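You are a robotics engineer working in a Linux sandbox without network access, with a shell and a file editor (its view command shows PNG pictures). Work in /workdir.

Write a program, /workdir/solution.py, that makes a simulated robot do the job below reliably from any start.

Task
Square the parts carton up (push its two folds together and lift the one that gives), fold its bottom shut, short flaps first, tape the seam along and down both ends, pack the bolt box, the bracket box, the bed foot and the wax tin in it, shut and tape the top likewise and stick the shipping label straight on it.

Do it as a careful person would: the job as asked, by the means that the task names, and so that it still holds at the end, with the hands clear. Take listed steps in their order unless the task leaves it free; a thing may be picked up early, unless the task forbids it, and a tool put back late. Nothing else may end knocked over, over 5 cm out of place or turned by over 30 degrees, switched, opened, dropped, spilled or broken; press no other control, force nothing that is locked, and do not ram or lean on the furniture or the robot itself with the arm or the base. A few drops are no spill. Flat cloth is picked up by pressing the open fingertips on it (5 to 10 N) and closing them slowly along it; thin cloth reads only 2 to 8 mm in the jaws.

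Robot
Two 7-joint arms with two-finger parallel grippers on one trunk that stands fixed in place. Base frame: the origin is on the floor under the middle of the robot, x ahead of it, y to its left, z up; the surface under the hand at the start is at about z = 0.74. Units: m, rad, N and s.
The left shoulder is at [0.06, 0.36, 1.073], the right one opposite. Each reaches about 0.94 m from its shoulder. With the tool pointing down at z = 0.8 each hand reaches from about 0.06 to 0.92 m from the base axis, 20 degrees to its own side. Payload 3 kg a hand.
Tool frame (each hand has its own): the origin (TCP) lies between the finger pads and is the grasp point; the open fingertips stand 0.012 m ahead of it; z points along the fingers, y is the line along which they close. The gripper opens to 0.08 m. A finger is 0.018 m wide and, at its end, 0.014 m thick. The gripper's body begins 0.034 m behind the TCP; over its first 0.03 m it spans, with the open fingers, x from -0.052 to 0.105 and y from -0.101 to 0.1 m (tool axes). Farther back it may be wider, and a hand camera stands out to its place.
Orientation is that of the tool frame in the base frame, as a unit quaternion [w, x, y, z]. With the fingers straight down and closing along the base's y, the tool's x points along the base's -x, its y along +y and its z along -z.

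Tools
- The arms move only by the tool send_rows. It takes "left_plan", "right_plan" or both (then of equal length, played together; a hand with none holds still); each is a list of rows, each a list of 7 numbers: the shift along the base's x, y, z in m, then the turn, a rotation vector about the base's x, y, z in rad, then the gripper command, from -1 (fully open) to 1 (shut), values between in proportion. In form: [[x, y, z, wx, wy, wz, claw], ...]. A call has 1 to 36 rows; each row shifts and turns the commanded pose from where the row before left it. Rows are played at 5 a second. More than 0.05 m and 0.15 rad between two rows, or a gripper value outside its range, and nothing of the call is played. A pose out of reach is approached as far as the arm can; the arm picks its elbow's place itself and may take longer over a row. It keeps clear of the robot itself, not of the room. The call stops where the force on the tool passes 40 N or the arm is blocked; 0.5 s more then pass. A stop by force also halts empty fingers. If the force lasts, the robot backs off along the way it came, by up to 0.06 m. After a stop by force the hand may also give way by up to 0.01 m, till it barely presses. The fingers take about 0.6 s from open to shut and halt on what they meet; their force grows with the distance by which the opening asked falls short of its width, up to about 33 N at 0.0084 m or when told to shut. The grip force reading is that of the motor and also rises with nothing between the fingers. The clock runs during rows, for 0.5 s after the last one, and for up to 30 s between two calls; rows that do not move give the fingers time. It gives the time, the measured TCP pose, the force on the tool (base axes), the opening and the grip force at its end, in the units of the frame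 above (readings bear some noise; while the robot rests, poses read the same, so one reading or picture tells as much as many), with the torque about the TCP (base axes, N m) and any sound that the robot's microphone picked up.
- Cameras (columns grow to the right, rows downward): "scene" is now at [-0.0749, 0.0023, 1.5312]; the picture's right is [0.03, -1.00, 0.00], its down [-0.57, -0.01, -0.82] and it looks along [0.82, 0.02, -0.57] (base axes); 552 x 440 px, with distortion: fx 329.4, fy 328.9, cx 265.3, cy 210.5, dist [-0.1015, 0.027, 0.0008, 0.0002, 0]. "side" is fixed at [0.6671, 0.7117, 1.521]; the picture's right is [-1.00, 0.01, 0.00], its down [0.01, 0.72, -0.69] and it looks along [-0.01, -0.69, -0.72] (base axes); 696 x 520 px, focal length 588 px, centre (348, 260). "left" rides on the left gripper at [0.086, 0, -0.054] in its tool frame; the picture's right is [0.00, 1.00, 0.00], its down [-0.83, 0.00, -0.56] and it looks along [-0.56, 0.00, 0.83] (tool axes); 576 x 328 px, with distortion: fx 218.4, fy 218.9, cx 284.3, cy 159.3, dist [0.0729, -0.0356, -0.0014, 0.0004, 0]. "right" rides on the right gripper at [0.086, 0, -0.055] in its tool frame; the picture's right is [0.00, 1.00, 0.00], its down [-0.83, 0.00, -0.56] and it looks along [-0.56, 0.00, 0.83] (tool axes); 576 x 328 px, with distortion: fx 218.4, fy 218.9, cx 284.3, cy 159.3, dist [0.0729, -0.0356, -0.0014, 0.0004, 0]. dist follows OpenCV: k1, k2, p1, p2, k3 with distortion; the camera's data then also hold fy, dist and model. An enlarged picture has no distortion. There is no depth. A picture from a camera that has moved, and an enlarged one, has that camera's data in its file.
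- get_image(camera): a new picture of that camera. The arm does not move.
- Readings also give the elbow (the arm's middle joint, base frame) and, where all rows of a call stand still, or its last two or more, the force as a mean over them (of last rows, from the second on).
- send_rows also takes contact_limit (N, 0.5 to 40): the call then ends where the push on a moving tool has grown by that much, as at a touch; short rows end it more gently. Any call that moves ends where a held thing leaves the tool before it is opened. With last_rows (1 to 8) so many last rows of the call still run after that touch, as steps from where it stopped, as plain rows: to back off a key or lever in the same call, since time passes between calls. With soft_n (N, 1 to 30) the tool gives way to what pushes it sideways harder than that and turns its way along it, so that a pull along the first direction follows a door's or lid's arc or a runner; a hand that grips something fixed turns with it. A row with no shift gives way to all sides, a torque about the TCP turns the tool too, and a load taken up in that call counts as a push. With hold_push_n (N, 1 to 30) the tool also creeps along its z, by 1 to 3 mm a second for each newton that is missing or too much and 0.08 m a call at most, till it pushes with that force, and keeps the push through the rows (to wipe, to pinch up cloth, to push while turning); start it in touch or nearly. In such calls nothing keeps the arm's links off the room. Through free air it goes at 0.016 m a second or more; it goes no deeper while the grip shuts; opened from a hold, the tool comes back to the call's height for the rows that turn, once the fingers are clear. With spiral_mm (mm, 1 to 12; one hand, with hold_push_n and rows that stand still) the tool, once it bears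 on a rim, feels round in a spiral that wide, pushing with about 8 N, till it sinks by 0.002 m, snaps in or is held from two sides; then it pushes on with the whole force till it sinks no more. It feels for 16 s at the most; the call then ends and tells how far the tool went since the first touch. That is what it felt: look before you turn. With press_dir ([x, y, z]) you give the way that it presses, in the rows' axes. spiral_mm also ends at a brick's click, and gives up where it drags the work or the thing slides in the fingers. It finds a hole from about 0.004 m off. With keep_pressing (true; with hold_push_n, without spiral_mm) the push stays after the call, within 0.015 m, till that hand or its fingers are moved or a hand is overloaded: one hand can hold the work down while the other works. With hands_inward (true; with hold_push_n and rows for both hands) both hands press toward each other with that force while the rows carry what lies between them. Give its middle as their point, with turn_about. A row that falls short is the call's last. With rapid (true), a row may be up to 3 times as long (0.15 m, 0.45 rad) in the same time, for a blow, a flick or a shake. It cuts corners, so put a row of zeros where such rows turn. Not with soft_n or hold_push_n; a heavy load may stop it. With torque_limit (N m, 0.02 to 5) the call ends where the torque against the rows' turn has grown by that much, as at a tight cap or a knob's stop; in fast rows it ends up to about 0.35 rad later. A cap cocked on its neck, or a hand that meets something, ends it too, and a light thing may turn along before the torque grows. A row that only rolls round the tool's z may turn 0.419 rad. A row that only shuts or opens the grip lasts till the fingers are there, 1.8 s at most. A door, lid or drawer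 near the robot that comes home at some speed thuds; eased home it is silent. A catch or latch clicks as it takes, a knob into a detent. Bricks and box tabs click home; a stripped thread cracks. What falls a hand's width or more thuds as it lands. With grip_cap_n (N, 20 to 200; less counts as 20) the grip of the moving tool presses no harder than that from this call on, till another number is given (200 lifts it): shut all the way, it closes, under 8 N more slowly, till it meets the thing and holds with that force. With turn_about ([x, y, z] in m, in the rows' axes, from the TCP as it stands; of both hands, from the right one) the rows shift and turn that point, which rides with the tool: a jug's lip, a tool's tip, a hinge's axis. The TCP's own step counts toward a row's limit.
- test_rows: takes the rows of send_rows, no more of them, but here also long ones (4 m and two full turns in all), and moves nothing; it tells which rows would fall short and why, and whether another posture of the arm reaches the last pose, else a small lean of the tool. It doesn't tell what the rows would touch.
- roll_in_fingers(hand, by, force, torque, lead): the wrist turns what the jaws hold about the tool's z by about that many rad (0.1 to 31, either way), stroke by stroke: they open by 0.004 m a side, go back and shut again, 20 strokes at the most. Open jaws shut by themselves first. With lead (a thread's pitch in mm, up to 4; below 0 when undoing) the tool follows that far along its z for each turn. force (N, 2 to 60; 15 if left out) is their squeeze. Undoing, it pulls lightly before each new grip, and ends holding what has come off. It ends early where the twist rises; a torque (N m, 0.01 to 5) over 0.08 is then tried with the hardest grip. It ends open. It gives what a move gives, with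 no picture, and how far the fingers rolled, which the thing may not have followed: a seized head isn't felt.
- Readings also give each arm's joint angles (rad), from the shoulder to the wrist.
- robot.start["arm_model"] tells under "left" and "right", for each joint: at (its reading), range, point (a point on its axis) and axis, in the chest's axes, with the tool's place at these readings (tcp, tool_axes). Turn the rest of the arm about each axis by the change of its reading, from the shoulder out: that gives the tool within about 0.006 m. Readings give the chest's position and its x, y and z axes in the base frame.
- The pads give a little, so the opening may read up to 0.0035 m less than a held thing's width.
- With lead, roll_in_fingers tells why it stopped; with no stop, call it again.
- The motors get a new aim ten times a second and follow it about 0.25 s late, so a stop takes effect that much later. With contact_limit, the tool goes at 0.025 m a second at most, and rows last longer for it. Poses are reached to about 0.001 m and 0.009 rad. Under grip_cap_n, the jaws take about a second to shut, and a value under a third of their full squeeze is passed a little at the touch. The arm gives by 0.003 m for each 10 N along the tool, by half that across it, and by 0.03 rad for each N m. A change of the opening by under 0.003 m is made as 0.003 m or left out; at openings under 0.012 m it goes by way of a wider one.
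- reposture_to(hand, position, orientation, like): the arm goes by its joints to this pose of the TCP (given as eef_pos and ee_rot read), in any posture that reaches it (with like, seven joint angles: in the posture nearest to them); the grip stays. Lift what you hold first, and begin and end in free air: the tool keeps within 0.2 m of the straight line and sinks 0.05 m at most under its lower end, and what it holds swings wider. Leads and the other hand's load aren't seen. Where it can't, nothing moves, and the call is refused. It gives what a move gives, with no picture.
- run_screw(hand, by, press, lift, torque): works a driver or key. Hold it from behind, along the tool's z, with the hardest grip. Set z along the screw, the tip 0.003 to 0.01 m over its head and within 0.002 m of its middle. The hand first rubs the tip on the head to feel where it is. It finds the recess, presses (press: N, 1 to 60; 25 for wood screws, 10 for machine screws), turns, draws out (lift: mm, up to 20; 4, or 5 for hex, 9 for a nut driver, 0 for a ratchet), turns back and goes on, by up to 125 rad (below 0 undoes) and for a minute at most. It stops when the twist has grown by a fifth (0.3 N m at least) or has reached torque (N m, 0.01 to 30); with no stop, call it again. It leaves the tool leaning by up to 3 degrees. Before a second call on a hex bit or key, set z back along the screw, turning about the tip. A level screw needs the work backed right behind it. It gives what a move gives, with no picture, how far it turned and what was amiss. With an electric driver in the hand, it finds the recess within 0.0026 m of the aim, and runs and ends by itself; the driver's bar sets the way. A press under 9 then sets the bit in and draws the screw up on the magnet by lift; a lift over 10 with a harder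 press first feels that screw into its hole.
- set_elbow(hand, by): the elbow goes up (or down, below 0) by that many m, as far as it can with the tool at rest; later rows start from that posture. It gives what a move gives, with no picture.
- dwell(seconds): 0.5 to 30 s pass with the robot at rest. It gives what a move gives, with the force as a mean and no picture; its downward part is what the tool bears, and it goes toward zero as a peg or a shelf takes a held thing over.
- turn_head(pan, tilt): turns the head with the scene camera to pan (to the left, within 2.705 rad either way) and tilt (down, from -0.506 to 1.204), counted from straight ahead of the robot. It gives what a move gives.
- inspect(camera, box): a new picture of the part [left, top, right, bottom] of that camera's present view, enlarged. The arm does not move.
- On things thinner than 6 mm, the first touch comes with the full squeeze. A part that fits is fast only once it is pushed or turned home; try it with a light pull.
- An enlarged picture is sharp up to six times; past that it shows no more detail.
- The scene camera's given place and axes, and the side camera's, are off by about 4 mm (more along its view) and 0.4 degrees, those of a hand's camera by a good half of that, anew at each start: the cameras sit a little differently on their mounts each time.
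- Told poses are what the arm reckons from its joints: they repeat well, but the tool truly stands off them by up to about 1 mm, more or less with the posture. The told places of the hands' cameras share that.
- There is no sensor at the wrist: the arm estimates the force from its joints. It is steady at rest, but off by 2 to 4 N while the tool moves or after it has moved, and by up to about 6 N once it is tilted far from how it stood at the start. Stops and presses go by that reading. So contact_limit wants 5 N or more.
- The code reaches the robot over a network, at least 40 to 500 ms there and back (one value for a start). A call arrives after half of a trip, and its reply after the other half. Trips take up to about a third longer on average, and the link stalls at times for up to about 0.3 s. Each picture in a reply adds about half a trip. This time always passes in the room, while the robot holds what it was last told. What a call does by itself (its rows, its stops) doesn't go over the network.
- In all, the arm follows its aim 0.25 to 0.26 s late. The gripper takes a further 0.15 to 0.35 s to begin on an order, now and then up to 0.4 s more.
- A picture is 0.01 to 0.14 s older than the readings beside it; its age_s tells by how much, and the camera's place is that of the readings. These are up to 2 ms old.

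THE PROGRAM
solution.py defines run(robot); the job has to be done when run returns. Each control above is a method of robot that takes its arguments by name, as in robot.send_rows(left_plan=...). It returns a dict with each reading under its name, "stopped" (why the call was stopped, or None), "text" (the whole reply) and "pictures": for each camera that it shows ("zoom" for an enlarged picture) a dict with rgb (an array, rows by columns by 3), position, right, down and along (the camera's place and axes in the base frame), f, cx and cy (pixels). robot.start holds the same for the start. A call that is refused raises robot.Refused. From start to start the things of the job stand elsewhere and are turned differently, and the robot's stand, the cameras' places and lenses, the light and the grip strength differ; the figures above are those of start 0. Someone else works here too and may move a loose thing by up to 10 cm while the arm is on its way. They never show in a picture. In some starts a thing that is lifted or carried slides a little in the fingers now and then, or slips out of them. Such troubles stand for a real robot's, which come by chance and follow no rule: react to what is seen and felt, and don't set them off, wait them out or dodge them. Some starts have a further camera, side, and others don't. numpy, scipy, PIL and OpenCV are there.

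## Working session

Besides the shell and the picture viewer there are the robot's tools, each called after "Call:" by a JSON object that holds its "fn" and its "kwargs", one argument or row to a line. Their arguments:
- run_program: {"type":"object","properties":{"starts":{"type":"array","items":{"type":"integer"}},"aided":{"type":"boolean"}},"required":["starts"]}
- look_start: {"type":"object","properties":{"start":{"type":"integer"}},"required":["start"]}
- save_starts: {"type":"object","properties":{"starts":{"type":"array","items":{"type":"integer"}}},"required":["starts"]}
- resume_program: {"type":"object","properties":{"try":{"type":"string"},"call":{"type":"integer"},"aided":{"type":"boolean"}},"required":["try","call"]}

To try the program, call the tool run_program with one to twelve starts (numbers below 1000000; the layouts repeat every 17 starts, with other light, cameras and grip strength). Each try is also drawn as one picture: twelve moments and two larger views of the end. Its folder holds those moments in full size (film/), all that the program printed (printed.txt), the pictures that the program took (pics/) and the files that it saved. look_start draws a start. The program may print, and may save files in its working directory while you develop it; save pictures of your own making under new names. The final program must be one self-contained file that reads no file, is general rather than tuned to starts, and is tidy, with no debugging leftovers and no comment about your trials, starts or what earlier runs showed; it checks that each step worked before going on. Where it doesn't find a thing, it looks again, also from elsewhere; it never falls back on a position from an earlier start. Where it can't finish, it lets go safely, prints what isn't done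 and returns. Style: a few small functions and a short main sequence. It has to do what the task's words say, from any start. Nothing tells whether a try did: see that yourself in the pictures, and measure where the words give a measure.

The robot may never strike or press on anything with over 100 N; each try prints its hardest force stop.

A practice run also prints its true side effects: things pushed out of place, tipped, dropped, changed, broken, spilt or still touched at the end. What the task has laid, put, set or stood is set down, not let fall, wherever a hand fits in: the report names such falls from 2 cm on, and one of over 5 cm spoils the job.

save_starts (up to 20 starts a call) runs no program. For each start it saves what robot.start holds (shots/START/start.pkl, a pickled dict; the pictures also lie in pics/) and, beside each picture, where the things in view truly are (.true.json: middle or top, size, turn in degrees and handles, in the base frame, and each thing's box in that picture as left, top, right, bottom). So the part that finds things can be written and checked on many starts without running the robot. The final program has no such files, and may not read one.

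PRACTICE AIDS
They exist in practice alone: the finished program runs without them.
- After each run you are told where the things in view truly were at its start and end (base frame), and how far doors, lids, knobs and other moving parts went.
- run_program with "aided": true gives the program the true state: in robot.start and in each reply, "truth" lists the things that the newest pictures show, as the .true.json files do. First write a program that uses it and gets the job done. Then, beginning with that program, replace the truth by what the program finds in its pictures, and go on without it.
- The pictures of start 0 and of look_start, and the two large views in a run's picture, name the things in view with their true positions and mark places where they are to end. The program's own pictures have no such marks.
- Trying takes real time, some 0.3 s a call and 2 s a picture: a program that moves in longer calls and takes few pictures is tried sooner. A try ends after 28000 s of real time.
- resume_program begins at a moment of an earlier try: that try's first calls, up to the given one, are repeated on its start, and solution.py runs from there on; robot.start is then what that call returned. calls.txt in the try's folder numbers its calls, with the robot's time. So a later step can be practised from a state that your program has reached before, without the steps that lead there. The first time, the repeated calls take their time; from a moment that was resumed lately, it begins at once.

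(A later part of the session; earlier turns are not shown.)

```bash
cd /workdir/dev; cat src/50_pack.py src/55_fallen.py src/60_label.py
```

```text
# ---------------------------------------------------------------- planning grasps

def balls(xs, ys, zs, radius):
    return [(x, y, z, radius) for x in xs for y in ys for z in zs]


# The hand as balls in the tool frame: body, camera, plug, last link and, at the end, the fingers.
HAND = np.array(balls((-0.018, 0, 0.018), np.linspace(-0.089, 0.089, 11), (-0.046, -0.07, -0.093), 0.012)
                + balls((0.079, 0.095), (-0.006, 0.006), (-0.059, -0.072), 0.011)
                + balls((-0.041,), (-0.03, 0, 0.03), (-0.053, -0.07), 0.012)
                + balls((0,), (0,), (-0.15, -0.18, -0.21), 0.052)
                + balls((0,), (-0.045, 0.045), (0.002, -0.012, -0.027), 0.01))
FLAT_CARTON = [Part(2 * FLAT_L, 2 * FLAT_W, 0.0125)]
OPEN_CARTON = [Part(0.335, 0.155, 0.162), Part(0.225, 0.295, 0.14)]
FLOOR = TABLE + CARD

# The hand only fits into the carton with its fingers closing along it, so the items make two stacks at its middle.
# For each item: its place across the carton, the height at which it is let go, the hand's turn and its leans.
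Stowage = namedtuple("Stowage", "across release turn leans")
STOWAGE = {"bolt box": Stowage(0.031, FLOOR + 0.006, -90, (25, 30)),
           "bracket box": Stowage(0.034, FLOOR + 0.038, 90, (-5, 0)),
           "bed foot": Stowage(-0.045, FLOOR + 0.013, 90, (25,)),
           "wax tin": Stowage(-0.044, FLOOR + 0.041, 90, (15, 20))}

Grasp = namedtuple("Grasp", "hand pick put room")


def hand_points(pose):
    points = HAND[:, :3].copy()
    if pose.gap == SHUT:
        points[-6:, 1] *= 0.15
    return pose.p + points @ pose.R.T


def forearm_points(hand, pose):
    """The wrist's centre, and the forearm's end, which carries it from one side."""
    centre = wrist(hand, pose)
    aside = np.cross(centre - pose.p, pose.R[:, 2])
    return [centre, centre + 0.08 * SIDE[hand] * aside / np.linalg.norm(aside)]


def play(hand, pose):
    """How far the arm is from being stretched straight, and its wrist from its stops in turning and bending."""
    span, fingers = wrist(hand, pose) - SHOULDER[hand], pose.R[:, 2]
    length, heading = np.linalg.norm(span), np.arctan2(span[1], span[0])
    twist = abs(SIDE[hand] * (wrist_yaw(hand, pose.R) - np.degrees(heading)) + 45)
    forearm_slope = np.arcsin(span[2] / length) - np.arccos(min((length ** 2 + 0.0475) / (0.786 * length), 1))
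    bend = forearm_slope + np.arctan2(-fingers[2], fingers[:2] @ [np.cos(heading), np.sin(heading)])
    return min(reach_left(hand, pose), 0.002 * (145 - twist), 0.05 * (bend + 0.2))


def distances(points, obstacles):
    """Each point's distance from the nearest of the obstacles, which are (place, parts) pairs."""
    gaps = []
    for place, parts in obstacles:
        for part in parts:
            d = np.abs((points - place.point(part.along, part.across)) @ spin(Z, place.yaw))
            if part.round:
                d[:, 0], d[:, 1] = np.hypot(d[:, 0], d[:, 1]), 0
            gaps.append(np.linalg.norm(np.maximum(d - [part.length / 2, part.width / 2, part.height], 0), axis=1))
    return np.min(gaps, axis=0)


def room_at(hand, pose, obstacles):
    """The least margin that the arm has in this pose: in its reach, over the table and among the obstacles."""
    reach = play(hand, pose)
    if reach < 0:
        return reach
    points, radii = np.vstack([forearm_points(hand, pose), hand_points(pose)]), np.r_[0.06, 0.055, HAND[:, 3]]
    return min(reach, (points[:, 2] - radii - TABLE)[:-6].min(), (distances(points, obstacles) - radii).min())


def on_item(item, point, yaw, lean, offset=0.0, roll=0):
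    """The hand high up on an item that stands on `point`."""
    part = item.parts[0]
    height = max(part.height - (0.008 if roll else 0.003),
                 0.004 + 0.012 * cos(lean) + 0.009 * abs(sin(lean)) + 0.048 * abs(sin(roll)))
    return Pose(point + spin(Z, yaw) @ [offset, 0, height], tool(yaw, 0, roll) @ spin(Y, lean))


def best_of(options):
    """Of (grasp, cost) pairs, the grasp with the most room that reaches least toward the back of the table."""
    def merit(option):
        (hand, pick, put, room), cost = option
        outermost = (hand_points(pick)[:, 0] + HAND[:, 3]).max()
        turning = abs(wrist_yaw(hand, pick.R) - wrist_yaw(hand, put.R))
        return min(room, 0.012) + 0.1 * min(room, 0.04) - 0.15 * max(outermost - 0.95, 0) - 1.5e-5 * turning - cost

    return max(options, key=merit)[0]


def plan_packing(item, place, carton, obstacles):
    """Chooses the hand, its heading and its lean for taking the item straight into the carton."""
    part, (across, release, turn, leans) = item.parts[0], STOWAGE[item.name]
    headings, offsets = (range(0, 360, 15), [0]) if part.round else ([place.yaw, place.yaw + 180], [0, -0.012, 0.012])
    options = []
    for hand, yaw, lean, offset, tilt in product(SIDE, headings, leans, offsets, (0, -10, 10)):
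        pick = on_item(item, place.point(), yaw, lean + tilt, offset)
        put = on_item(item, carton.point(0, across, release + abs(sin(tilt)) * part.length / 4),
                      carton.yaw + turn, lean, offset)
        room = min(play(hand, put), room_at(hand, pick, [*obstacles, (carton, OPEN_CARTON)]))
        options.append((Grasp(hand, pick, put, room), 0.3 * abs(offset) + 0.0005 * abs(tilt)))
    return best_of(options)


def plan_fetching(item, place, carton, obstacles, free_places):
    """For an item that cannot be packed from where it stands: a move to a place from which it can."""
    headings, offset = (range(0, 360, 10), 0.007) if item.parts[0].round else (place.yaw + np.r_[0, 180], 0.02)
    options = []
    for hand, yaw, askew, lean, shift, roll in product(SIDE, headings, [0] if item.parts[0].round else [0, -15, 15],
                                                       range(-35, 56, 5), (0, -offset, offset), (0, -16, 16)):
        pick = on_item(item, place.point(), yaw + askew, lean, shift, roll)
        options.append((Grasp(hand, pick, pick, room_at(hand, pick, obstacles)),
                        0.0002 * abs(roll) + 0.0001 * abs(askew) + 0.00002 * abs(lean) + 0.05 * abs(shift)))
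    hand, pick, _, room = best_of(options)
    puts = []
    for free, turn in product(free_places if room > 0 else [], (0, 45, -45, 90, -90)):
        goal = replace(free, yaw=place.yaw + turn)
        put = shifted(carried(pick, place, goal), 0.003 * Z)
        if room_at(hand, put, obstacles) > min(room, 0.012):
            puts.append((plan_packing(item, goal, carton, obstacles).room, put))
            if puts[-1][0] > 0.01 or len(puts) > 20:
                break
    if not puts:
        raise Snag(f"no room for a hand at the {item.name}")
    return Grasp(hand, pick, max(puts, key=lambda option: option[0])[1], room)


# ---------------------------------------------------------------- packing

def way_into(carton, item):
    """Shifts from the item's place in the carton: in clear of the wall, then over to it, past the other stack."""
    across, release, _, _ = STOWAGE[item.name]
    inward, rim = -0.012 * np.sign(across) * spin(Z, carton.yaw) @ Y, (carton.rim - release) * Z
    return [inward + rim + 0.03 * Z, inward + rim - 0.008 * Z, rim - 0.028 * Z]


def carry(rig, item, grasp, way, clear):
    """Takes the item from under the hand, over things at the height `clear`, and sets it down by `way`."""
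    hand, pick, put, _ = grasp
    width, way = item.parts[0].width, [shifted(put, shift) for shift in way]
    rig.move(speed=0.015, **{hand: [shifted(pick, 0.03 * Z), pick]})
    rig.grip(hand, SHUT)
    if not -0.008 < rig.gap(hand) - width < 0.012:
        raise Snag(f"missed the {item.name}")
    try:
        rig.move(speed=0.015, **{hand: shifted(pick, 0.03 * Z)})
        rig.travel(clear, **{hand: way[0]})
        rig.move(speed=0.012, **{hand: way})
    except Snag:
        if rig.holds(hand):
            rig.travel(clear, **{hand: shifted(pick, 0.03 * Z)})
        raise
    rig.set_down([hand], put.p[2], force=12)
    rig.grip(hand, width + 0.02)
    rig.move(speed=0.02, **{hand: way[::-1]})


# ---------------------------------------------------------------- a gun that has fallen

HANDLE_END = -0.138                      # held here, the gun swings down between the fingers
HANGING = 0.292                          # how far it then hangs down


def nudge(rig, points, gun, obstacles):
    """Takes a fingertip through the points, of which the first two lie clear of the gun."""
    options = []
    for hand, yaw, lean in product(SIDE, range(0, 360, 15), range(-60, 46, 15)):
        path = [at(point, tool(yaw, lean), (-0.009 * np.sign(lean), 0, 0.012), SHUT) for point in points]
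        room = min(room_at(hand, pose, [*obstacles, gun] if k < 2 else obstacles) for k, pose in enumerate(path))
        options.append((min(room, 0.012) + 0.1 * room - 0.00004 * abs(lean), hand, path))
    room, hand, path = max(options, key=itemgetter(0))
    if room < -0.008:
        raise Failed("no hand gets at the fallen tape gun")
    rig.travel(1.05, **{hand: path[0]})
    rig.move(speed=0.012, **{hand: path[1:]})


def tip_gun(rig, lie, gun, obstacles):
    """Pushes over the gun that stands on edge, so that its hub comes up."""
    roll = lie.parts[0]
    nudge(rig, [gun.point(roll.along - 0.01, across * np.sign(roll.across), TABLE + height)
                for across, height in ((0.085, 0.14), (0.085, 0.078), (0.068, 0.078), (0.043, 0.092),
                                       (0.012, 0.098), (-0.017, 0.094), (-0.017, 0.16))], (gun, lie.parts), obstacles)


def drag_gun(rig, lie, gun, goal, obstacles):
    """Presses on the roll of the flat-lying gun and draws it to `goal`."""
    roll = lie.parts[0]
    nudge(rig, [place.point(roll.along, roll.across, TABLE + height)
                for place, height in ((gun, 0.11), (gun, 0.075), (gun, 0.049), (goal, 0.049), (goal, 0.1))],
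          (gun, lie.parts), obstacles)


def laying_down(rest, flip):
    """Poses that swing the hanging gun's head forward, and bring its handle back and down."""
    return [Pose(rest.point(HANDLE_END + 0.26 * (1 - sin(a)), HANDLE.across, TABLE + 0.029 * sin(a) + HANGING * cos(a)),
                 spin(Z, rest.yaw) @ spin(Y, a / 4 - 45) @ tool(flip)) for a in range(10, 91, 10)]


def plan_hanging(lie, gun, obstacles):
    """The room for the right hand at the end of the handle, the hand's pose there and its turn against the gun."""
    options = []
    for flip, lean in product((0, 180), range(-30, 31, 15)):
        pick = Pose(gun.point(HANDLE_END, lie.parts[2].across, TABLE + 0.029), tool(gun.yaw + flip, lean))
        room = room_at("right", pick, [*obstacles, (gun, lie.parts[:2])])
        options.append((min(room, 0.015) - 0.00005 * abs(lean), pick, flip + 180 * (lie is GUN_ON_BACK)))
    return max(options, key=itemgetter(0))


def within_reach(lie, gun, obstacles):
    """The place nearby to which the gun is best drawn, for the right hand to get at the end of its handle."""
    def merit(goal):
        outline = goal.point() + np.vstack([corners(part) for part in lie.parts]) @ spin(Z, goal.yaw).T
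        return (plan_hanging(lie, goal, obstacles)[0] + min(distances(outline, obstacles).min(), 0.01)
                + min(goal.x - 0.64, 0) - 0.02 * np.hypot(goal.x - gun.x, goal.y - gun.y))

    return max((Place(gun.x + x, gun.y + y, gun.yaw)
                for x, y in product(np.arange(-0.3, 0.11, 0.03), np.arange(-0.18, 0.13, 0.03))), key=merit)


def hang_and_lay(rig, pick, path):
    """Lifts the gun by the end of its handle till it hangs, and lays it down along `path`."""
    rig.move(right=[shifted(pick, 0.03 * Z), pick], speed=0.015)
    grip_handle(rig)
    rig.move(right=shifted(pick, 0.2 * Z), speed=0.02)
    rig.travel(TABLE + HANGING + 0.06, right=path[0])
    rig.move(right=path, speed=0.02)
    rig.grip("right", 0.06)
    rig.move(right=shifted(path[-1], 0.06 * Z), speed=0.02)


# ---------------------------------------------------------------- the label

LABEL_ACROSS = -0.038                    # beside the seam, on the near flap
LABEL_POSTURE = [-0.9, 1.1, 1.2, 1.9, -1.9, 0.7, -0.3]


def on_label(label, back=0.0, up=0.0, gap=None):
    """The left hand at the end of the label that overhangs its feeder."""
    return at(label.point(0, -0.0515, TABLE + 0.077 + up), tool(label.yaw, 0, 52), (0, 0, back), gap)


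def reach_label(rig, label):
    rig.reposture("left", on_label(label, 0.035, 0.13), LABEL_POSTURE)
    rig.move(left=on_label(label, 0.035, gap=0.048))


def take_label(rig, label):
    rig.move(left=on_label(label), speed=0.012)
    rig.grip("left", SHUT)
    rig.move(left=[on_label(label, up=0.05), on_label(label, 0.015, 0.11)], speed=0.008)


def over_carton(carton, along, height):
    """The left hand holding the label steeply, to lay it down toward the far end."""
    return Pose(carton.point(along, LABEL_ACROSS, carton.rim + CARD + height), tool(carton.yaw - 90, 0, 30))


def rub_down(rig, carton, points, stay=False):
    """Presses the right fingertips on (along, across) points of the label."""
    def finger(along, across, height):
        return at(carton.point(along, LABEL_ACROSS + across, carton.rim + CARD + height),
                  tool(carton.yaw + 135, -60), (0.009, 0, 0.012), SHUT)

    for point in points:
        rig.move(right=finger(*point, 0.012), speed=0.025)
        rig.press("right", finger(*point, 0), 0.006)
        if not (stay and point == points[-1]):
            rig.move(right=finger(*point, 0.012), speed=0.015)


def stick_label(rig, carton):
    """Lays the label on; the right hand holds it down while it is peeled off the left finger."""
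    beside = at(carton.point(0.08, LABEL_ACROSS - 0.06, carton.rim + 0.04), tool(carton.yaw + 135, -60), gap=SHUT)
    rig.travel(0.99, left=over_carton(carton, 0, 0.125), right=beside)
    rig.move(left=[over_carton(carton, -0.008, 0.07), over_carton(carton, -0.026, 0.048),
                   over_carton(carton, -0.0335, 0.033)], speed=0.007)
    rub_down(rig, carton, [(0.035, -0.018), (0.008, -0.018)], stay=True)
    rig.grip("left", 0.015)
    rig.move(left=[over_carton(carton, -0.06, 0.045), over_carton(carton, -0.09, 0.07)], speed=0.007)
    rig.move(left=over_carton(carton, -0.14, 0.17), right=shifted(rig.aim["right"], 0.018 * Z))
    rub_down(rig, carton, [(-0.025, 0), (-0.042, 0), (0, 0), (0.04, 0.01)])
    rig.move(right=beside)
```

```bash
cd /workdir/dev; cat src/70_job.py src/90_dev.py; cat mk t0.py lg
```

```text
# ---------------------------------------------------------------- the job

FLAT, TUBE = Lying(0, 0), Lying(0, 0, opening=90)
# The angles of the long and the short flaps at each stage.
RAISED, SHORT_IN, FOLDED, TAPED = (0, 0), (0, 95), (40, 95), (90, 95)
HALF_OPENED, OPENED, OPENED_SHORT_IN = (SPREAD, 0), (SPREAD, -42), (SPREAD, 95)
VIEWPOINTS = (0.15, 0, -0.08), (0.02, 0.16, -0.05), (0.1, -0.07, -0.02), (-0.07, 0.05, 0)


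class Job:
    """The robot and what it has seen."""

    def __init__(self, robot):
        self.rig = Rig(robot)
        self.scene = self.seen_at = self.carton = None
        self.loose = [GUN, FEEDER, *ITEMS]
        self.places, self.lies = {}, {}  # where, and which way up, each loose thing was last seen
        self.lifted = set()              # the names of those that may have fallen
        self.contents_before = {}        # how the carton looked inside before each item was taken to it
        self.rim = UPSIDE_DOWN
        self.gun_rest = None

    def scenes(self):
        """The table from above and then, for as long as more are asked for, from elsewhere."""
        if self.seen_at is not self.rig.state:
            self.rig.home()
            self.scene, self.seen_at = Scene(self.rig.pictures(BOTH)), self.rig.state
        yield self.scene
        for shift in VIEWPOINTS:
            self.rig.move(**{hand: shifted(HOME[hand], np.multiply(shift, (1, side, 1))) for hand, side in SIDE.items()})
            yield Scene(self.rig.pictures(BOTH))

    def see_carton(self, *stages):
        shapes = [stage if isinstance(stage, Lying) else Carton(0, 0, 0, self.rim, *stage) for stage in stages]
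        for scene in self.scenes():
            self.carton = scene.carton(shapes)
            if self.carton:
                return self.carton
        raise Failed("cannot find the carton")

    def find(self, thing, scene):
        """Notes how and where the thing lies, if it is in view."""
        others = [(place, [corners(part) for part in parts]) for place, parts in self.obstacles(thing, (GUN, FEEDER))]
        ways = [thing, *FALLEN.get(thing.name, [])] if thing.name in self.lifted else [thing]
        found = scene.thing(ways, [(self.carton, carton_solids(self.carton)), *others])
        if found:
            self.lies[thing.name], self.places[thing.name] = found
        return found

    def survey(self, needed):
        """Notes where the loose things stand, and keeps looking for those that are `needed`."""
        missing = self.loose
        for scene in self.scenes():
            missing = [thing for thing in missing if not self.find(thing, scene)]
            names = [thing.name for thing in missing if thing in needed]
            if not names:
                return
        raise Failed(f"cannot find the {names[0]}")

    def confirm(self, hand, thing):
        """A close look from the hand that is about to take the thing."""
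        place = self.places[thing.name]
        seen = Scene(self.rig.pictures([hand])).thing_near(self.lies[thing.name], place)
        if not seen or not seen.near(place, 0.018, 15):
            raise Snag(f"the {thing.name} is no longer there")
        self.lifted.add(thing.name)
        return seen

    def obstacles(self, but, among=None):
        return [(self.places[thing.name], self.lies[thing.name].parts) for thing in among or self.loose
                if thing.name in self.places and thing.name != but.name]

    def spot(self):
        """The work spot, out of the gun's way but no farther from the right shoulder."""
        aside = max(self.places[GUN.name].y + 0.245 - SPOT.y, 0)
        return replace(SPOT, x=SPOT.x - 0.5 * aside, y=SPOT.y + aside)

    def flat_spot(self):
        return Place(0.615, np.clip(self.places[GUN.name].y + 0.28, -0.055, 0.11), 90)


# Each step looks first. It returns True if it sees its work done, and otherwise does the next part of it.

def lay_out(job):
    """Brings the flat carton to where both hands get at its folds."""
    flat = job.see_carton(FLAT).flat()
    job.survey([thing for thing in job.loose if thing.name not in job.places])
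    if flat.near(job.flat_spot(), 0.02, 6):
        return True
    job.rig.travel(**{hand: on_flat(flat, side, 0.12, OPEN) for hand, side in SIDE.items()})
    seen = Scene(job.rig.pictures(BOTH)).carton([FLAT])
    if not seen or not seen.flat().near(flat, 0.02, 10):
        raise Snag("the carton is no longer there")
    slide_flat(job.rig, flat, job.flat_spot())


def move_item(job, item, grasp, way, clear):
    job.rig.travel(clear, **{grasp.hand: shifted(grasp.pick, 0.035 * Z - 0.03 * grasp.pick.R[:, 2], OPEN)})
    pick = carried(grasp.pick, job.places[item.name], job.confirm(grasp.hand, item))
    del job.places[item.name]
    carry(job.rig, item, grasp._replace(pick=pick), way, clear)


def fetch(job, item, carton, in_the_way, clear):
    """Moves an item that cannot be packed from where it stands."""
    place, obstacles = job.places[item.name], [*job.obstacles(but=item), in_the_way]
    points = np.array(list(product(np.arange(0.62, 0.87, 0.04), np.arange(-0.5, 0.51, 0.04), [TABLE])))
    clearance = np.minimum(distances(points, [*obstacles, (carton, OPEN_CARTON)]), job.scene.inside_table(points) + 0.02)
    order = np.argsort(0.15 * np.linalg.norm(points - place.point(), axis=1) - np.minimum(clearance, 0.11))
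    free_places = [Place(*points[k, :2]) for k in order if clearance[k] > 0.075]
    move_item(job, item, plan_fetching(item, place, carton, obstacles, free_places), [0.04 * Z], clear)


def gather(job):
    """While the carton is still flat, fetches the items that it would later bar the way to."""
    flat = job.see_carton(FLAT)
    job.survey(ITEMS)
    carton = Carton(**vars(job.spot()), long_flaps=SPREAD)
    for item in sorted(ITEMS, key=lambda item: -job.places[item.name].x):
        if plan_packing(item, job.places[item.name], carton, job.obstacles(but=item)).room < 0.005:
            return fetch(job, item, carton, (flat, FLAT_CARTON), 0.88)
    return True


def square(job):
    lying = job.see_carton(FLAT, TUBE)
    if lying.opening > 75:
        return True
    if not lying.flat().near(job.flat_spot(), 0.04, 12):
        lay_out(job)
    else:
        break_open(job.rig, lying.flat())
        square_up(job.rig, job.see_carton(FLAT).flat())


def stand(job):
    carton = job.see_carton(FLAT, TUBE, RAISED)
    if isinstance(carton, Carton):
        return True
    if square(job):
        stand_up(job.rig, carton, job.spot())


def shut(job):
    carton = job.see_carton(RAISED, SHORT_IN, FOLDED, OPENED, OPENED_SHORT_IN)
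    if carton.long_flaps > 20:
        return True
    if not carton.near(job.spot(), 0.015, 6):
        shift_by_flap(job.rig, carton, job.spot())
    elif carton.short_flaps < 30:
        fold_short_flaps(job.rig, carton)
    else:
        fold_long_flaps(job.rig, carton)


def restore_gun(job):
    """Makes the next move that brings a fallen gun back to where and how it lay."""
    lie, gun = job.lies[GUN.name], job.places[GUN.name]
    obstacles = [*job.obstacles(but=GUN), (job.carton, [box_around(np.vstack(carton_solids(job.carton)))])]
    if lie in (GUN_ON_ROLLER, GUN_ON_TREAD):
        return tip_gun(job.rig, lie, gun, obstacles)
    room, pick, flip = plan_hanging(lie, gun, obstacles)
    if room < 0.002:
        return drag_gun(job.rig, lie, gun, within_reach(lie, gun, obstacles), obstacles)
    job.rig.travel(1.05, right=shifted(pick, 0.035 * Z - 0.03 * pick.R[:, 2], OPEN))
    hang_and_lay(job.rig, carried(pick, gun, job.confirm("right", GUN)), laying_down(job.gun_rest, flip))


def is_taped(job):
    carton = job.see_carton(TAPED)
    if job.scene.tape_along(carton) < 1:
        return False
    job.rig.travel(**{hand: facing_end(carton, side) for hand, side in SIDE.items()})
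    return Scene(job.rig.pictures(BOTH)).tape_down_ends(carton)


def tape(job):
    rig, carton = job.rig, job.see_carton(FOLDED, TAPED)
    job.survey([GUN])
    gun = job.places[GUN.name]
    if job.gun_rest and not (job.lies[GUN.name] is GUN and gun.near(job.gun_rest, 0.035, 20, period=360)):
        return restore_gun(job)
    if is_taped(job):
        return True
    hold_shut(rig, carton)
    reach_gun(rig, gun)
    gun = job.confirm("right", GUN)
    job.gun_rest = job.gun_rest or gun
    hold = grip_gun(rig, gun)
    try:
        hold = lift_gun(rig, gun, hold)
        lay_tape(rig, carton, hold)
    finally:
        rig.back_off(["left"])
        if rig.holds("right"):
            put_gun_back(rig, carton, job.gun_rest, hold)


def turn(job):
    carton = job.see_carton(TAPED)
    if job.scene.tape_along(carton) < 0.5:
        job.rim = UPRIGHT
        return True
    turn_over(job.rig, carton, job.spot())


def spread(job):
    carton = job.see_carton(RAISED, HALF_OPENED, OPENED)
    if not carton.near(job.spot(), 0.015, 6):
        shift_by_flap(job.rig, carton, job.spot())
    elif carton.long_flaps > SPREAD + 20:
        spread_long_flaps(job.rig, carton)
    elif carton.short_flaps > -22:
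        spread_short_flaps(job.rig, carton)
    else:
        return True


def pack(job, item):
    carton = job.see_carton(OPENED)
    contents = job.scene.contents(carton)
    changed = np.abs(contents - job.contents_before.get(item.name, contents)).max(axis=3) > 0.15
    if changed.mean() > 0.05 and not job.find(item, job.scene):
        job.loose.remove(item)
        return True
    if not carton.near(job.spot(), 0.04, 15):
        return shift_by_flap(job.rig, carton, job.spot())
    job.survey([item])
    grasp = plan_packing(item, job.places[item.name], carton, job.obstacles(but=item))
    if grasp.room < 0.002:
        return fetch(job, item, carton, (carton, OPEN_CARTON), 0.97)
    job.contents_before[item.name] = contents
    move_item(job, item, grasp, way_into(carton, item), 0.97)


def label(job):
    carton = job.see_carton(TAPED)
    stuck = job.scene.thing_near(STUCK_LABEL, Place(*carton.point(0, LABEL_ACROSS)[:2], carton.yaw))
    if stuck and not stuck.near(carton, 0.08, 8):
        raise Failed("the label sits askew")
    if stuck:
        return True
    job.survey([FEEDER])
    reach_label(job.rig, job.places[FEEDER.name])
    take_label(job.rig, job.confirm("left", FEEDER))
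    stick_label(job.rig, carton)


STEPS = [("lay the flat carton out", lay_out), ("bring the parts within reach", gather),
         ("square the carton up", square), ("stand it on end", stand),
         ("fold its bottom shut", shut), ("tape the bottom", tape),
         ("turn the carton over", turn), ("open its top", spread),
         *((f"pack the {item.name}", partial(pack, item=item)) for item in ITEMS),
         ("fold the top shut", shut), ("tape the top", tape), ("stick the label on", label)]


def complete(job, step):
    """Repeats the step till it sees its work done."""
    trouble = "it does not come out right"
    for _ in range(14):
        try:
            if step(job):
                return
        except (Snag, job.rig.robot.Refused) as snag:
            trouble = snag
            job.rig.back_off()
    raise Failed(trouble)


def run(robot):
    job = Job(robot)
    for number, (_, step) in enumerate(STEPS):
        try:
            complete(job, step)
        except Failed as reason:
            with suppress(Snag, robot.Refused):
                job.rig.home()
            print(f"Stopped: {reason}. Not done:", "; ".join(name for name, _ in STEPS[number:]))
            return
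    print("The carton is packed, taped and labelled.")


# ================================================================ development harness
import pickle, time, sys, os
np.set_printoptions(precision=3, suppress=True, linewidth=200)
_LOG = open('log.txt', 'w')
def log(*a): print(*a, file=_LOG, flush=True)
FIRST = 0; LAST = 99; EXTRA_CAMS = (); CALLS = [0]
_move = Rig.move
def _logged(self, *a, **k):
    try:
        _move(self, *a, **k)
    except Snag as e:
        f = sys._getframe(1)
        while f.f_code.co_name in ('both', 'travel', 'grip', 'press', '_press_logged', 'feel_end', '<lambda>'): f = f.f_back
        log('!  STOP', f.f_code.co_name, f.f_lineno, 'call', CALLS[0], str(e)[:200]); raise
    finally:
        f = sys._getframe(1)
        while f.f_code.co_name in ('both', 'travel', 'grip', 'press', '_press_logged', 'feel_end', '<lambda>'): f = f.f_back
        o = '.%5.1f #%d %s%s' % (self.state['t'], CALLS[0], f.f_code.co_name[:12], '' if sys._getframe(1) is f else '/' + sys._getframe(1).f_code.co_name[:2])
        show = False
        for h in SIDE:
            if h in k:
                F = np.array(self.state[h + '_wrist_force']); e = (self.pose(h).p - self.aim[h].p) * 1e3
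                r = Rotation.from_matrix(self.pose(h).R @ self.aim[h].R.T).magnitude()
                if np.abs(F).max() > 5 or np.abs(e).max() > 2.5 or r > 0.04 or sys._getframe(1).f_code.co_name == 'grip':
                    show = True
                    o += ' %s F%d,%d,%d e%.0f,%.0f,%.0f g%.1f' % (h[0], *F.round(), *e, self.gap(h) * 1e3) + (' r%.2f' % r if r > 0.04 else '')
        snd = [l for l in self.state['text'].split('\n') if 'sound' in l or 'short' in l]
        if show or snd: log(('!' if snd else '') + o, *[x[:100] for x in snd])
Rig.move = _logged
_N = [0]; TRUTH = {}; SEEN = {}
def _pictures(self, cameras):
    T = {}; P = {}
    for c in (*cameras, *(EXTRA_CAMS if len(cameras) > 1 else ())):
        r = self.robot.get_image(camera=c); t = r.get('truth') or []
        for x in (t.get('things', []) if isinstance(t, dict) else t): T[x['name']] = x
        P[c] = r['pictures'][c]
    _N[0] += 1; TRUTH.clear(); TRUTH.update(T); tag = sys._getframe(1).f_code.co_name
    pickle.dump((P, T, {h: (*self.pose(h)[:2], self.gap(h)) for h in SIDE}, STEP[0]), open('L%02d_%s.pkl' % (_N[0], STEP[0]), 'wb'))
    o = ''
    for k, x in T.items():
        if 'centre' in x and 'tilt' in x and not k.startswith('parts carton'):
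            v = np.r_[x['centre'], x['yaw'], x['tilt']]
            if k in SEEN and (np.abs(v - SEEN[k])[:3].max() > 0.004 or abs(v[4] - SEEN[k][4]) > 5): o += ' | %s %.3f,%.3f,%.3f y%.0f t%.0f' % (k, *v)
            SEEN[k] = v
    if 'parts carton' in T: o = fmt(true_any(T)) + o
    log('%5.1f #%d L%02d %s %s' % (self.state['t'], CALLS[0], _N[0], STEP[0] + ('' if tag == 'scenes' else '*'), o))
    return [P[c] for c in cameras]
Rig.pictures = _pictures
def true_any(T):
    f = T['parts carton']; c = np.array(f['centre'])
    a = next((v['now'] if ('left' in k or 'right' in k) else 180 - v['now'] for k, v in T.items() if k.endswith('wall') and 'now' in v), None)
    if not 60 < f['tilt'] < 120:
        p = Place(*c[:2], f['yaw']).facing(90); a = 0 if a is None else a
        return Lying(*p.point(-0.075 * cos(a))[:2], p.yaw, a)
    a = 88 if a is None else a
    n = spin(Z, f['yaw']) @ Y
    n = n * np.sign(n @ (np.mean([v.get('centre', v.get('top')) for k, v in T.items() if k.startswith('parts carton ') and 'front' not in k] or [c], 0) - c))
    down = c[2] > 0.83; u = np.cross(n, Z) * (1 if down else -1)
    m = c + HALF_W * (n * sin(a) + u * cos(a)); w = 'bottom' if down else 'top'
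    def mean(*names):
        v = [T['parts carton %s %s flap' % (k, w)]['now'] for k in names if 'parts carton %s %s flap' % (k, w) in T]
        return float(np.mean(v)) if v else 90.
    return Carton(m[0], m[1], f['yaw'], UPSIDE_DOWN if down else UPRIGHT, mean('front', 'back'), mean('left', 'right'), a - 90).facing(-45)
def fmt(p): return ' '.join('%s%.3f' % (k[:1], v) if k in ('x', 'y') else '%s%.0f' % (k[:2], v) if k != 'rim' else 'UP' if v < 0.88 else 'DN' for k, v in vars(p).items())
_see=Job.see_carton
def _see_logged(self, *stages):
    f = _see(self, *stages); o = '   saw ' + fmt(f).replace(' sk0', '')
    if 'parts carton' in TRUTH:
        c = true_any(TRUTH); e = 1e3 * (f.x - c.x), 1e3 * (f.y - c.y), wrap(f.yaw - c.yaw, 180)
        o = ('!' if np.hypot(*e[:2]) > 6 or abs(e[2]) > 3 or type(f) != type(c) else ' ') + '  saw %s e%.0f,%.0f,%.1f' % (fmt(f).split(' ', 3)[3].replace(' sk0', ''), *e)
    log(o); return f
Job.see_carton = _see_logged
def _err(thing, p):
    x = TRUTH.get(thing.name)
    if not x or not p: return None
    return 1e3 * (p.x - x['centre'][0]), 1e3 * (p.y - x['centre'][1]), wrap(p.yaw - x['yaw'], 360 if thing is GUN else 180) * (len(thing.headings) > 1)
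_find = Job.find
def _find_logged(self, thing, scene):
    r = _find(self, thing, scene); p = r and r[1]; e = _err(thing, p)
    if r and (r[0] is not thing or thing is GUN and self.gun_rest and not p.near(self.gun_rest, 0.02, 10, 360)): log('!  FALLEN', thing.name, [thing, *FALLEN[thing.name]].index(r[0]), fmt(p))
    elif e and (np.hypot(*e[:2]) > 12 or abs(e[2]) > 8): log('!  found', thing.name, 'e%.0f,%.0f,%.0f' % e)
    return r
Job.find = _find_logged
_near = Scene.thing_near
def _near_logged(self, thing, place):
    p = _near(self, thing, place); e = _err(FEEDER if thing is STUCK_LABEL else thing, p)
    log('   near', thing.name, p and 'moved %.0f,%.0f,%.0f' % (1e3 * (p.x - place.x), 1e3 * (p.y - place.y), p.yaw - place.yaw), 'e%.1f,%.1f,%.1f' % e if e else ''); return p
Scene.thing_near = _near_logged
for _name, _st in (('tape_along', [(a, 0) for a in np.linspace(-0.09, 0.09, 10)]), ('tape_down_ends', [(sd * 0.1136, d) for sd in (1, -1) for d in (0.015, 0.025, 0.04, 0.055)])):
    def _w(self, c, f=getattr(Scene, _name), st=_st, n=_name):
        log('  ', n, *['%d' % (100 * self.yellowing(c, *a)) for a in st]); return f(self, c)
    setattr(Scene, _name, _w)
_pack = pack
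def pack(job, item):
    if item.name in job.contents_before:
        next(job.scenes()); c = job.scene.contents(job.scene.carton([Carton(0, 0, 0, job.rim, *OPENED)]))
        log('   changed', (np.abs(c - job.contents_before[item.name]).max(axis=3) > 0.15).mean(axis=(1, 2)).round(2))
    return _pack(job, item)
STEPS = [(n, partial(pack, item=st.keywords['item']) if isinstance(st, partial) else st) for n, st in STEPS]
_see_hold = see_hold
def true_hold(rig):
    x = TRUTH.get(GUN.name)
    if not x: return ''
    P = rig.pose('right'); fr = P.R @ tool(90, -67).T; c, h = [1e3 * fr.T @ (np.array(v) - P.p) for v in (x['centre'], x['handles'][0])]
    return 'true al%.1f y%.1f sag%.1f' % (11 - (c[2] + h[2]) / 2, c[1], -np.degrees(np.arctan2(h[1] - c[1], h[2] - c[2])))
def see_hold(rig, start, **k):
    h = _see_hold(rig, start, **k); log('   hold al%.1f ac%.1f up%.1f sag%.1f' % (1e3 * h.along, 1e3 * h.across, 1e3 * h.up, h.sag), true_hold(rig), 'gap %.1f' % (1e3 * rig.gap('right'))); return h
_lay = lay_tape
def lay_tape(rig, carton, hold):
    _lay(rig, carton, hold)
_press = Rig.press
def _press_logged(self, hand, pose, give, *a):
    d = _press(self, hand, pose, give, *a)
    if a: log('   felt wall %.1f' % (1e3 * d - 11))
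    return d
Rig.press = _press_logged
_stick = stick_label
def stick_label(rig, carton):
    rig.pictures(['left']); _stick(rig, carton)
def project(P, pts):
    d = np.asarray(pts, float) - P['position']
    z = d @ P['along']; x = d @ P['right'] / z; y = d @ P['down'] / z
    if P.get('dist') is not None:
        k1, k2, p1, p2, k3 = P['dist']; r2 = x * x + y * y; s = 1 + k1 * r2 + k2 * r2 * r2 + k3 * r2 ** 3
        x, y = x * s + 2 * p1 * x * y + p2 * (r2 + 2 * x * x), y * s + p1 * (r2 + 2 * y * y) + 2 * p2 * x * y
    return np.stack([P['cx'] + P['f'] * x, P['cy'] + P.get('fy', P['f']) * y], -1)
STEP = ['']
_complete = complete
def complete(job, step):
    STEP[0] = getattr(step, '__name__', None) or 'pack' + step.keywords['item'].name[:3].strip()
    def logged(job):
        try: return step(job)
        except (Snag, job.rig.robot.Refused) as e: log('!  SNAG', type(e).__name__, str(e)[:200]); raise
    _complete(job, logged)
_move_item = move_item
def move_item(job, item, g, *a):
    lean = [np.degrees(np.arcsin(p.R[2, 0])) for p in (g.pick, g.put)]
    log('   grasp %s %s y%d>%d d%d>%d roll%d r%d to %s' % (item.name, g.hand[0], wrist_yaw(g.hand, g.pick.R), wrist_yaw(g.hand, g.put.R), *np.round(lean), np.degrees(np.arcsin(g.pick.R[2, 1])), 1e3 * g.room, g.put.p))
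    _move_item(job, item, g, *a)
class Counted:
    def __init__(s, robot): s._r = robot; s.start = robot.start; s.Refused = robot.Refused
    def __getattr__(s, name):
        def call(**k):
            CALLS[0] += 1; return getattr(s._r, name)(**k)
        return call
def prepare(job): pass
def finish(job): pass
def run(robot):
    robot = Counted(robot)
    if 'left_eef_pos' not in robot.start: robot.start = robot.dwell(seconds=0.5)
    job = Job(robot); rig = job.rig
    for h in SIDE:
        rig.aim[h] = rig.aim[h]._replace(gap=SHUT if rig.state[h + '_grasp_force'] > 10 else min(rig.gap(h), OPEN))
    try:
        prepare(job)
        for _, step in STEPS[FIRST:LAST]: complete(job, step)
        finish(job); log('DONE t=%.0f' % rig.state['t'])
    except Exception as e:
        import traceback; tb = traceback.extract_tb(e.__traceback__)
        log('! EXC', repr(e)[:200], [(f.name, f.lineno) for f in tb][1:])
#!/bin/bash
cd /workdir/dev; cat src/[1-8]*.py src/90_dev.py "$@" > ../solution.py; python3 -m py_compile ../solution.py

#!/bin/bash
# lg [n last runs] [grep -v pattern]
date +%T; for d in $(ls -d /workdir/runs/*/|tail -${1:-1}); do echo "== $(basename $d)"; cat $d/log.txt | sed 's/  */ /g; s/\[ /[/g; s/ \]/]/g' | grep -v -E "${2:-^\.}" | cut -c1-220; done
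```

```bash
cd /workdir/runs; ls 058_start38 | head -60; for d in 058*; do echo $d $(grep tape_along $d/log.txt | awk '{n=0; for(i=2;i<=NF;i++)a[n++]=$i; asort(a); printf "%d/%d ", a[1], (a[5]+a[6])/2; delete a}' 2>/dev/null); done; cat /tmp/w/lab2.py
```

```text
L01_lay_out.pkl
L02_lay_out.pkl
L03_lay_out.pkl
L04_gather.pkl
L05_gather.pkl
L06_gather.pkl
L07_gather.pkl
L08_gather.pkl
L09_gather.pkl
L10_square.pkl
L11_square.pkl
L12_stand.pkl
L13_shut.pkl
L14_shut.pkl
L15_tape.pkl
L16_tape.pkl
L17_tape.pkl
L18_tape.pkl
L19_tape.pkl
L20_turn.pkl
L21_turn.pkl
L22_spread.pkl
L23_spread.pkl
L24_spread.pkl
L25_packbol.pkl
L26_packbol.pkl
L27_packbol.pkl
L28_packbol.pkl
L29_packbol.pkl
L30_packbol.pkl
L31_packbol.pkl
L32_packbra.pkl
L33_packbra.pkl
L34_packbed.pkl
L35_packbed.pkl
L36_packwax.pkl
L37_packwax.pkl
L38_shut.pkl
L39_shut.pkl
L40_tape.pkl
L41_tape.pkl
L42_tape.pkl
L43_tape.pkl
L44_tape.pkl
L45_tape.pkl
L46_tape.pkl
L47_tape.pkl
L48_tape.pkl
L49_tape.pkl
L50_tape.pkl
L51_tape.pkl
L52_tape.pkl
L53_tape.pkl
L54_tape.pkl
L55_tape.pkl
L56_tape.pkl
L57_tape.pkl
L58_tape.pkl
L59_tape.pkl
L60_tape.pkl
058_start22 -32/-6 47/50 45/49 -5/10 44/48 -1/13 -2/10 -52/0
058_start23 -23/-7 37/53 37/53 -3/0 -32/-8 34/49
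058_start30 -32/-3
058_start31 -39/-2 48/51 48/52 -2/9 -44/-7
058_start32 -16/-4 45/51 45/50 -3/0 -41/-8 38/48
058_start34 -4/-2 45/48 45/47 -2/0 -35/-5 38/47 38/48
058_start35 -25/-5 41/47 42/47 -4/0 -34/-7 -36/-5 35/47
058_start36 -23/-2 43/49 43/49 -5/-2 -37/-11 24/46
058_start37 -41/-5 44/50 44/50 -4/0
058_start38 -17/-3 48/54 48/54 -4/0 -32/-8 -40/-6 -39/-5 -36/-5 -37/-5 -37/-6 -34/-6 -36/-5 -39/-5 -37/-6
058_start39 -33/-4 -17/-4 39/48 39/48 -3/0 -40/-4 37/50
058_start40 -23/-8 35/49 35/50 -5/0 -38/-8 32/48
import sys,glob,pickle,numpy as np,cv2
exec(''.join(open(f).read() for f in sorted(glob.glob('/workdir/dev/src/[1-8]*.py'))))
T,H=pickle.load(open('/tmp/w/lab.pkl','rb'))
@dataclass
class Sight(Place):
    scale: float=1.0
def rim(margin):
    w,l=0.034+margin,0.0525+margin
    return np.vstack([np.linspace((-0.03,s*l,0.075),(0.03,s*l,0.075),n) for s,n in ((-1,12),(1,4))]+[np.linspace((s*w,-0.048,0.075),(s*w,0.04,0.075),12) for s in (1,-1)])
def see(P,start):
    picture=Picture(P); white=np.min(picture.channels,axis=0)
    def contrast(place,width):
        inner,outer=(picture.sample(white,(place.point()+(rim(m)*[place.scale,place.scale,1])@spin(Z,place.yaw).T)[None]) for m in (-width,width))
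        return np.clip(inner-outer,-0.3,0.6).mean()
    def score(place): return sum(contrast(place,w) for w in (0.0007,0.002))/1.2
    starts=[Sight(*start.point(a,b)[:2],start.yaw) for a,b in product(np.arange(-0.016,0.017,0.003),repeat=2)]
    m,p=max((climb(score,s,dict(x=0.002,y=0.002,yaw=2,scale=0.02),4) for s in sorted(starts,key=score)[-4:]),key=itemgetter(0))
    c=picture.position; q=c+(p.point(z=TABLE+0.075)-c)/p.scale
    return m,Place(*q[:2],p.yaw),q[2]-TABLE-0.075,p.scale
rng=np.random.default_rng(0)
for f,P,x,h in T:
    t=Place(*x['centre'][:2],x['yaw']); o=[]
    for k in range(8):
        m,p,dz,s=see(P,Place(t.x+rng.uniform(-.01,.01),t.y+rng.uniform(-.01,.01),t.yaw+rng.uniform(-6,6)))
        o.append([m,*((p.point()-t.point())@spin(Z,t.yaw)*1e3)[:2],p.yaw-t.yaw,dz*1e3,s])
    o=np.array(o); bad=max(see(P,Place(t.x+0.05*cos(a),t.y+0.05*sin(a),t.yaw))[0] for a in range(0,360,60))
    print(f[14:25],np.median(o,0).round(2),'spread',np.ptp(o,axis=0).round(1),'bad %.2f'%bad,'h %.3f'%(P['position'][2]-0.815))
```

```bash
cd /workdir/runs; grep -n -A32 'tape\b' 058_start38/log.txt | sed 's/  */ /g' | cut -c1-170 | head -70
```

```text
65:219.1 #102 L15 tape* x0.657 y0.046 ya-49 DN lo90 sh93 sk-3
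66: near red tape gun moved 2,0,1 e3.5,-0.3,-0.2
67-.223.6 #104 grip_handle/gr r F-1,2,-1 e1,-0,-0 g22.0
68:225.3 #106 L16 tape* x0.657 y0.046 ya-49 DN lo90 sh93 sk-3
69- hold al-0.5 ac-0.5 up-4.8 sag0.0 true al-3.3 y-0.0 sag0.3 gap 22.0
70-.231.6 #107 lift_gun r F-1,0,-7 e2,1,-0 g21.9
71:233.2 #109 L17 tape* x0.657 y0.046 ya-49 DN lo90 sh93 sk-3 | red tape gun 0.771,-0.243,0.953 y-24 t90
72- hold al-0.7 ac-0.5 up-4.8 sag-0.1 true al-3.3 y0.6 sag0.8 gap 21.9
73:.236.7 #110 lay_tape r F-2,0,-6 e2,1,-1 g21.9
74:.238.2 #111 lay_tape/pr r F1,0,-6 e2,-1,-0 g21.9
75:.239.0 #112 lay_tape/pr r F2,-2,-7 e3,-2,-0 g21.9
76- felt wall -4.7
77:.241.3 #113 lay_tape r F1,-3,-7 e2,-2,0 g22.0
78:.244.0 #114 lay_tape r F-2,1,-6 e2,1,0 g21.9
79:.247.7 #116 lay_tape r F0,0,-8 e1,1,0 g21.9
80:.251.6 #118 lay_tape r F0,0,-7 e1,1,0 g21.9
81:.254.8 #121 lay_tape/pr r F1,-2,4 e1,-0,5 g21.9
82:.257.0 #122 lay_tape r F1,0,8 e1,-1,5 g21.9
83:.265.0 #125 lay_tape/pr l F-6,3,23 e-0,-0,8 g49.9
84:.265.9 #126 lay_tape/pr l F-7,4,30 e0,-0,11 g49.9
85:.278.4 #129 lay_tape r F0,0,-8 e2,-0,-1 g22.0
86:.279.3 #130 lay_tape/pr r F-3,1,-6 e2,-1,-2 g22.0
87:.280.1 #131 lay_tape/pr r F-3,4,-6 e-1,1,-1 g22.0
88:.281.0 #132 lay_tape/pr r F-4,6,-5 e-2,3,-1 g22.0
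89- felt wall 1.6
90:.286.1 #134 lay_tape r F-9,8,6 e-4,4,4 g23.3
91:.287.3 #135 lay_tape r F0,0,-6 e2,-1,-2 g21.9
92-.290.5 #136 back_off/gr l F-3,0,1 e2,-1,12 g69.9
93-.296.0 #138 put_gun_back r F-2,-2,-6 e1,-0,-2 g21.9
94-.305.1 #140 put_gun_back r F2,-3,-7 e1,1,-2 g21.9
95-.309.6 #142 put_gun_back/gr r F-1,-1,-3 e0,2,-0 g59.9
96-.317.9 #144 home/tr r F0,0,-3 e0,2,-3 g79.9
97:325.4 #148 L18 tape x0.667 y0.049 ya-45 DN lo90 sh94 sk-2
98- saw DN lo148 sh159 e-2,-2,-0.2
99- saw DN lo90 sh95 e-2,-1,-1.0
100- tape_along 48 52 55 57 55 55 56 54 53 53
101:331.9 #151 L19 tape* x0.667 y0.049 ya-45 DN lo90 sh94 sk-2 | red tape gun 0.765,-0.271,0.769 y9 t0
102- tape_down_ends 41 39 39 38 82 74 73 72
103-335.9 #154 L20 turn x0.667 y0.049 ya-45 DN lo90 sh94 sk-2
104- saw DN lo90 sh95 e-2,-2,-1.4
105- tape_along 48 53 56 56 56 56 55 54 52 51
106-.343.8 #156 turn_over/bo l F6,4,-1 e3,5,0 g80.0 r F-8,-6,-1 e-3,-1,-1 g80.0
107-.354.9 #158 turn_over/bo l F-1,5,-2 e1,5,-1 g80.0 r F-2,-3,-3 e1,-4,0 g80.0
108-364.8 #164 L21 turn x0.666 y0.040 ya0 UP lo0 sh0 sk-3
109- saw DN lo90 sh95 e-1,0,1.5
110- tape_along 12 10 1 0 0 0 -3 -4 2 0
111- saw UP lo4 sh4 e-3,1,0.0
112-.372.8 #167 pinch_card/gr l F-1,-1,0 e1,1,-2 g3.2
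113-.377.5 #169 shift_by_fla/gr l F-1,0,0 e1,2,-2 g50.1
114-381.3 #173 L22 spread x0.662 y0.040 ya-45 UP lo0 sh0 sk-3
115- saw UP lo3 sh2 e-3,-1,0.0
116-.392.3 #175 bend_flaps/bo l F-1,-2,6 e1,2,2 g79.9 r F-1,-1,3 e0,-0,4 g79.8
117-.396.6 #177 bend_flaps/bo l F-1,0,-1 e-0,2,-3 g80.0
118-.401.9 #178 home/tr l F0,0,0 e0,3,-2 g80.0
119-401.9 #180 L23 spread x0.660 y0.037 ya-45 UP lo-64 sh0 sk-3
120- saw UP lo-65 sh2 e-1,1,1.6
121-.406.0 #181 bend_flaps/tr l F-1,0,0 e0,3,-1 g80.0
122-.408.9 #182 bend_flaps/bo l F1,-1,2 e0,3,0 g80.0
123-.413.1 #184 bend_flaps/bo l F-2,0,-2 e-0,3,-1 g80.0
124-.416.1 #185 home/tr l F-2,0,1 e1,3,-2 g80.0
125-416.1 #187 L24 spread x0.656 y0.041 ya-45 UP lo-64 sh-42 sk-3
126- saw UP lo-61 sh-42 e-4,0,0.2
127- saw UP lo-65 sh-42 e-1,3,0.2
128-.421.7 #188 scenes l F-1,0,0 e-1,3,-1 g80.0
129-421.7 #190 L25 packbol x0.656 y0.041 ya-45 UP lo-64 sh-42 sk-3
130- grasp bolt box l y43>88 d40>40 roll0 r21 to [0.62 0.3 0.772]
131-.427.4 #191 move_item/tr l F-1,0,-1 e0,3,-2 g80.0
132-427.4 #192 L26 packbol* x0.656 y0.041 ya-45 UP lo-64 sh-42 sk-3
133- near bolt box moved 1,-5,4 e-2.0,-1.2,0.2
--
```

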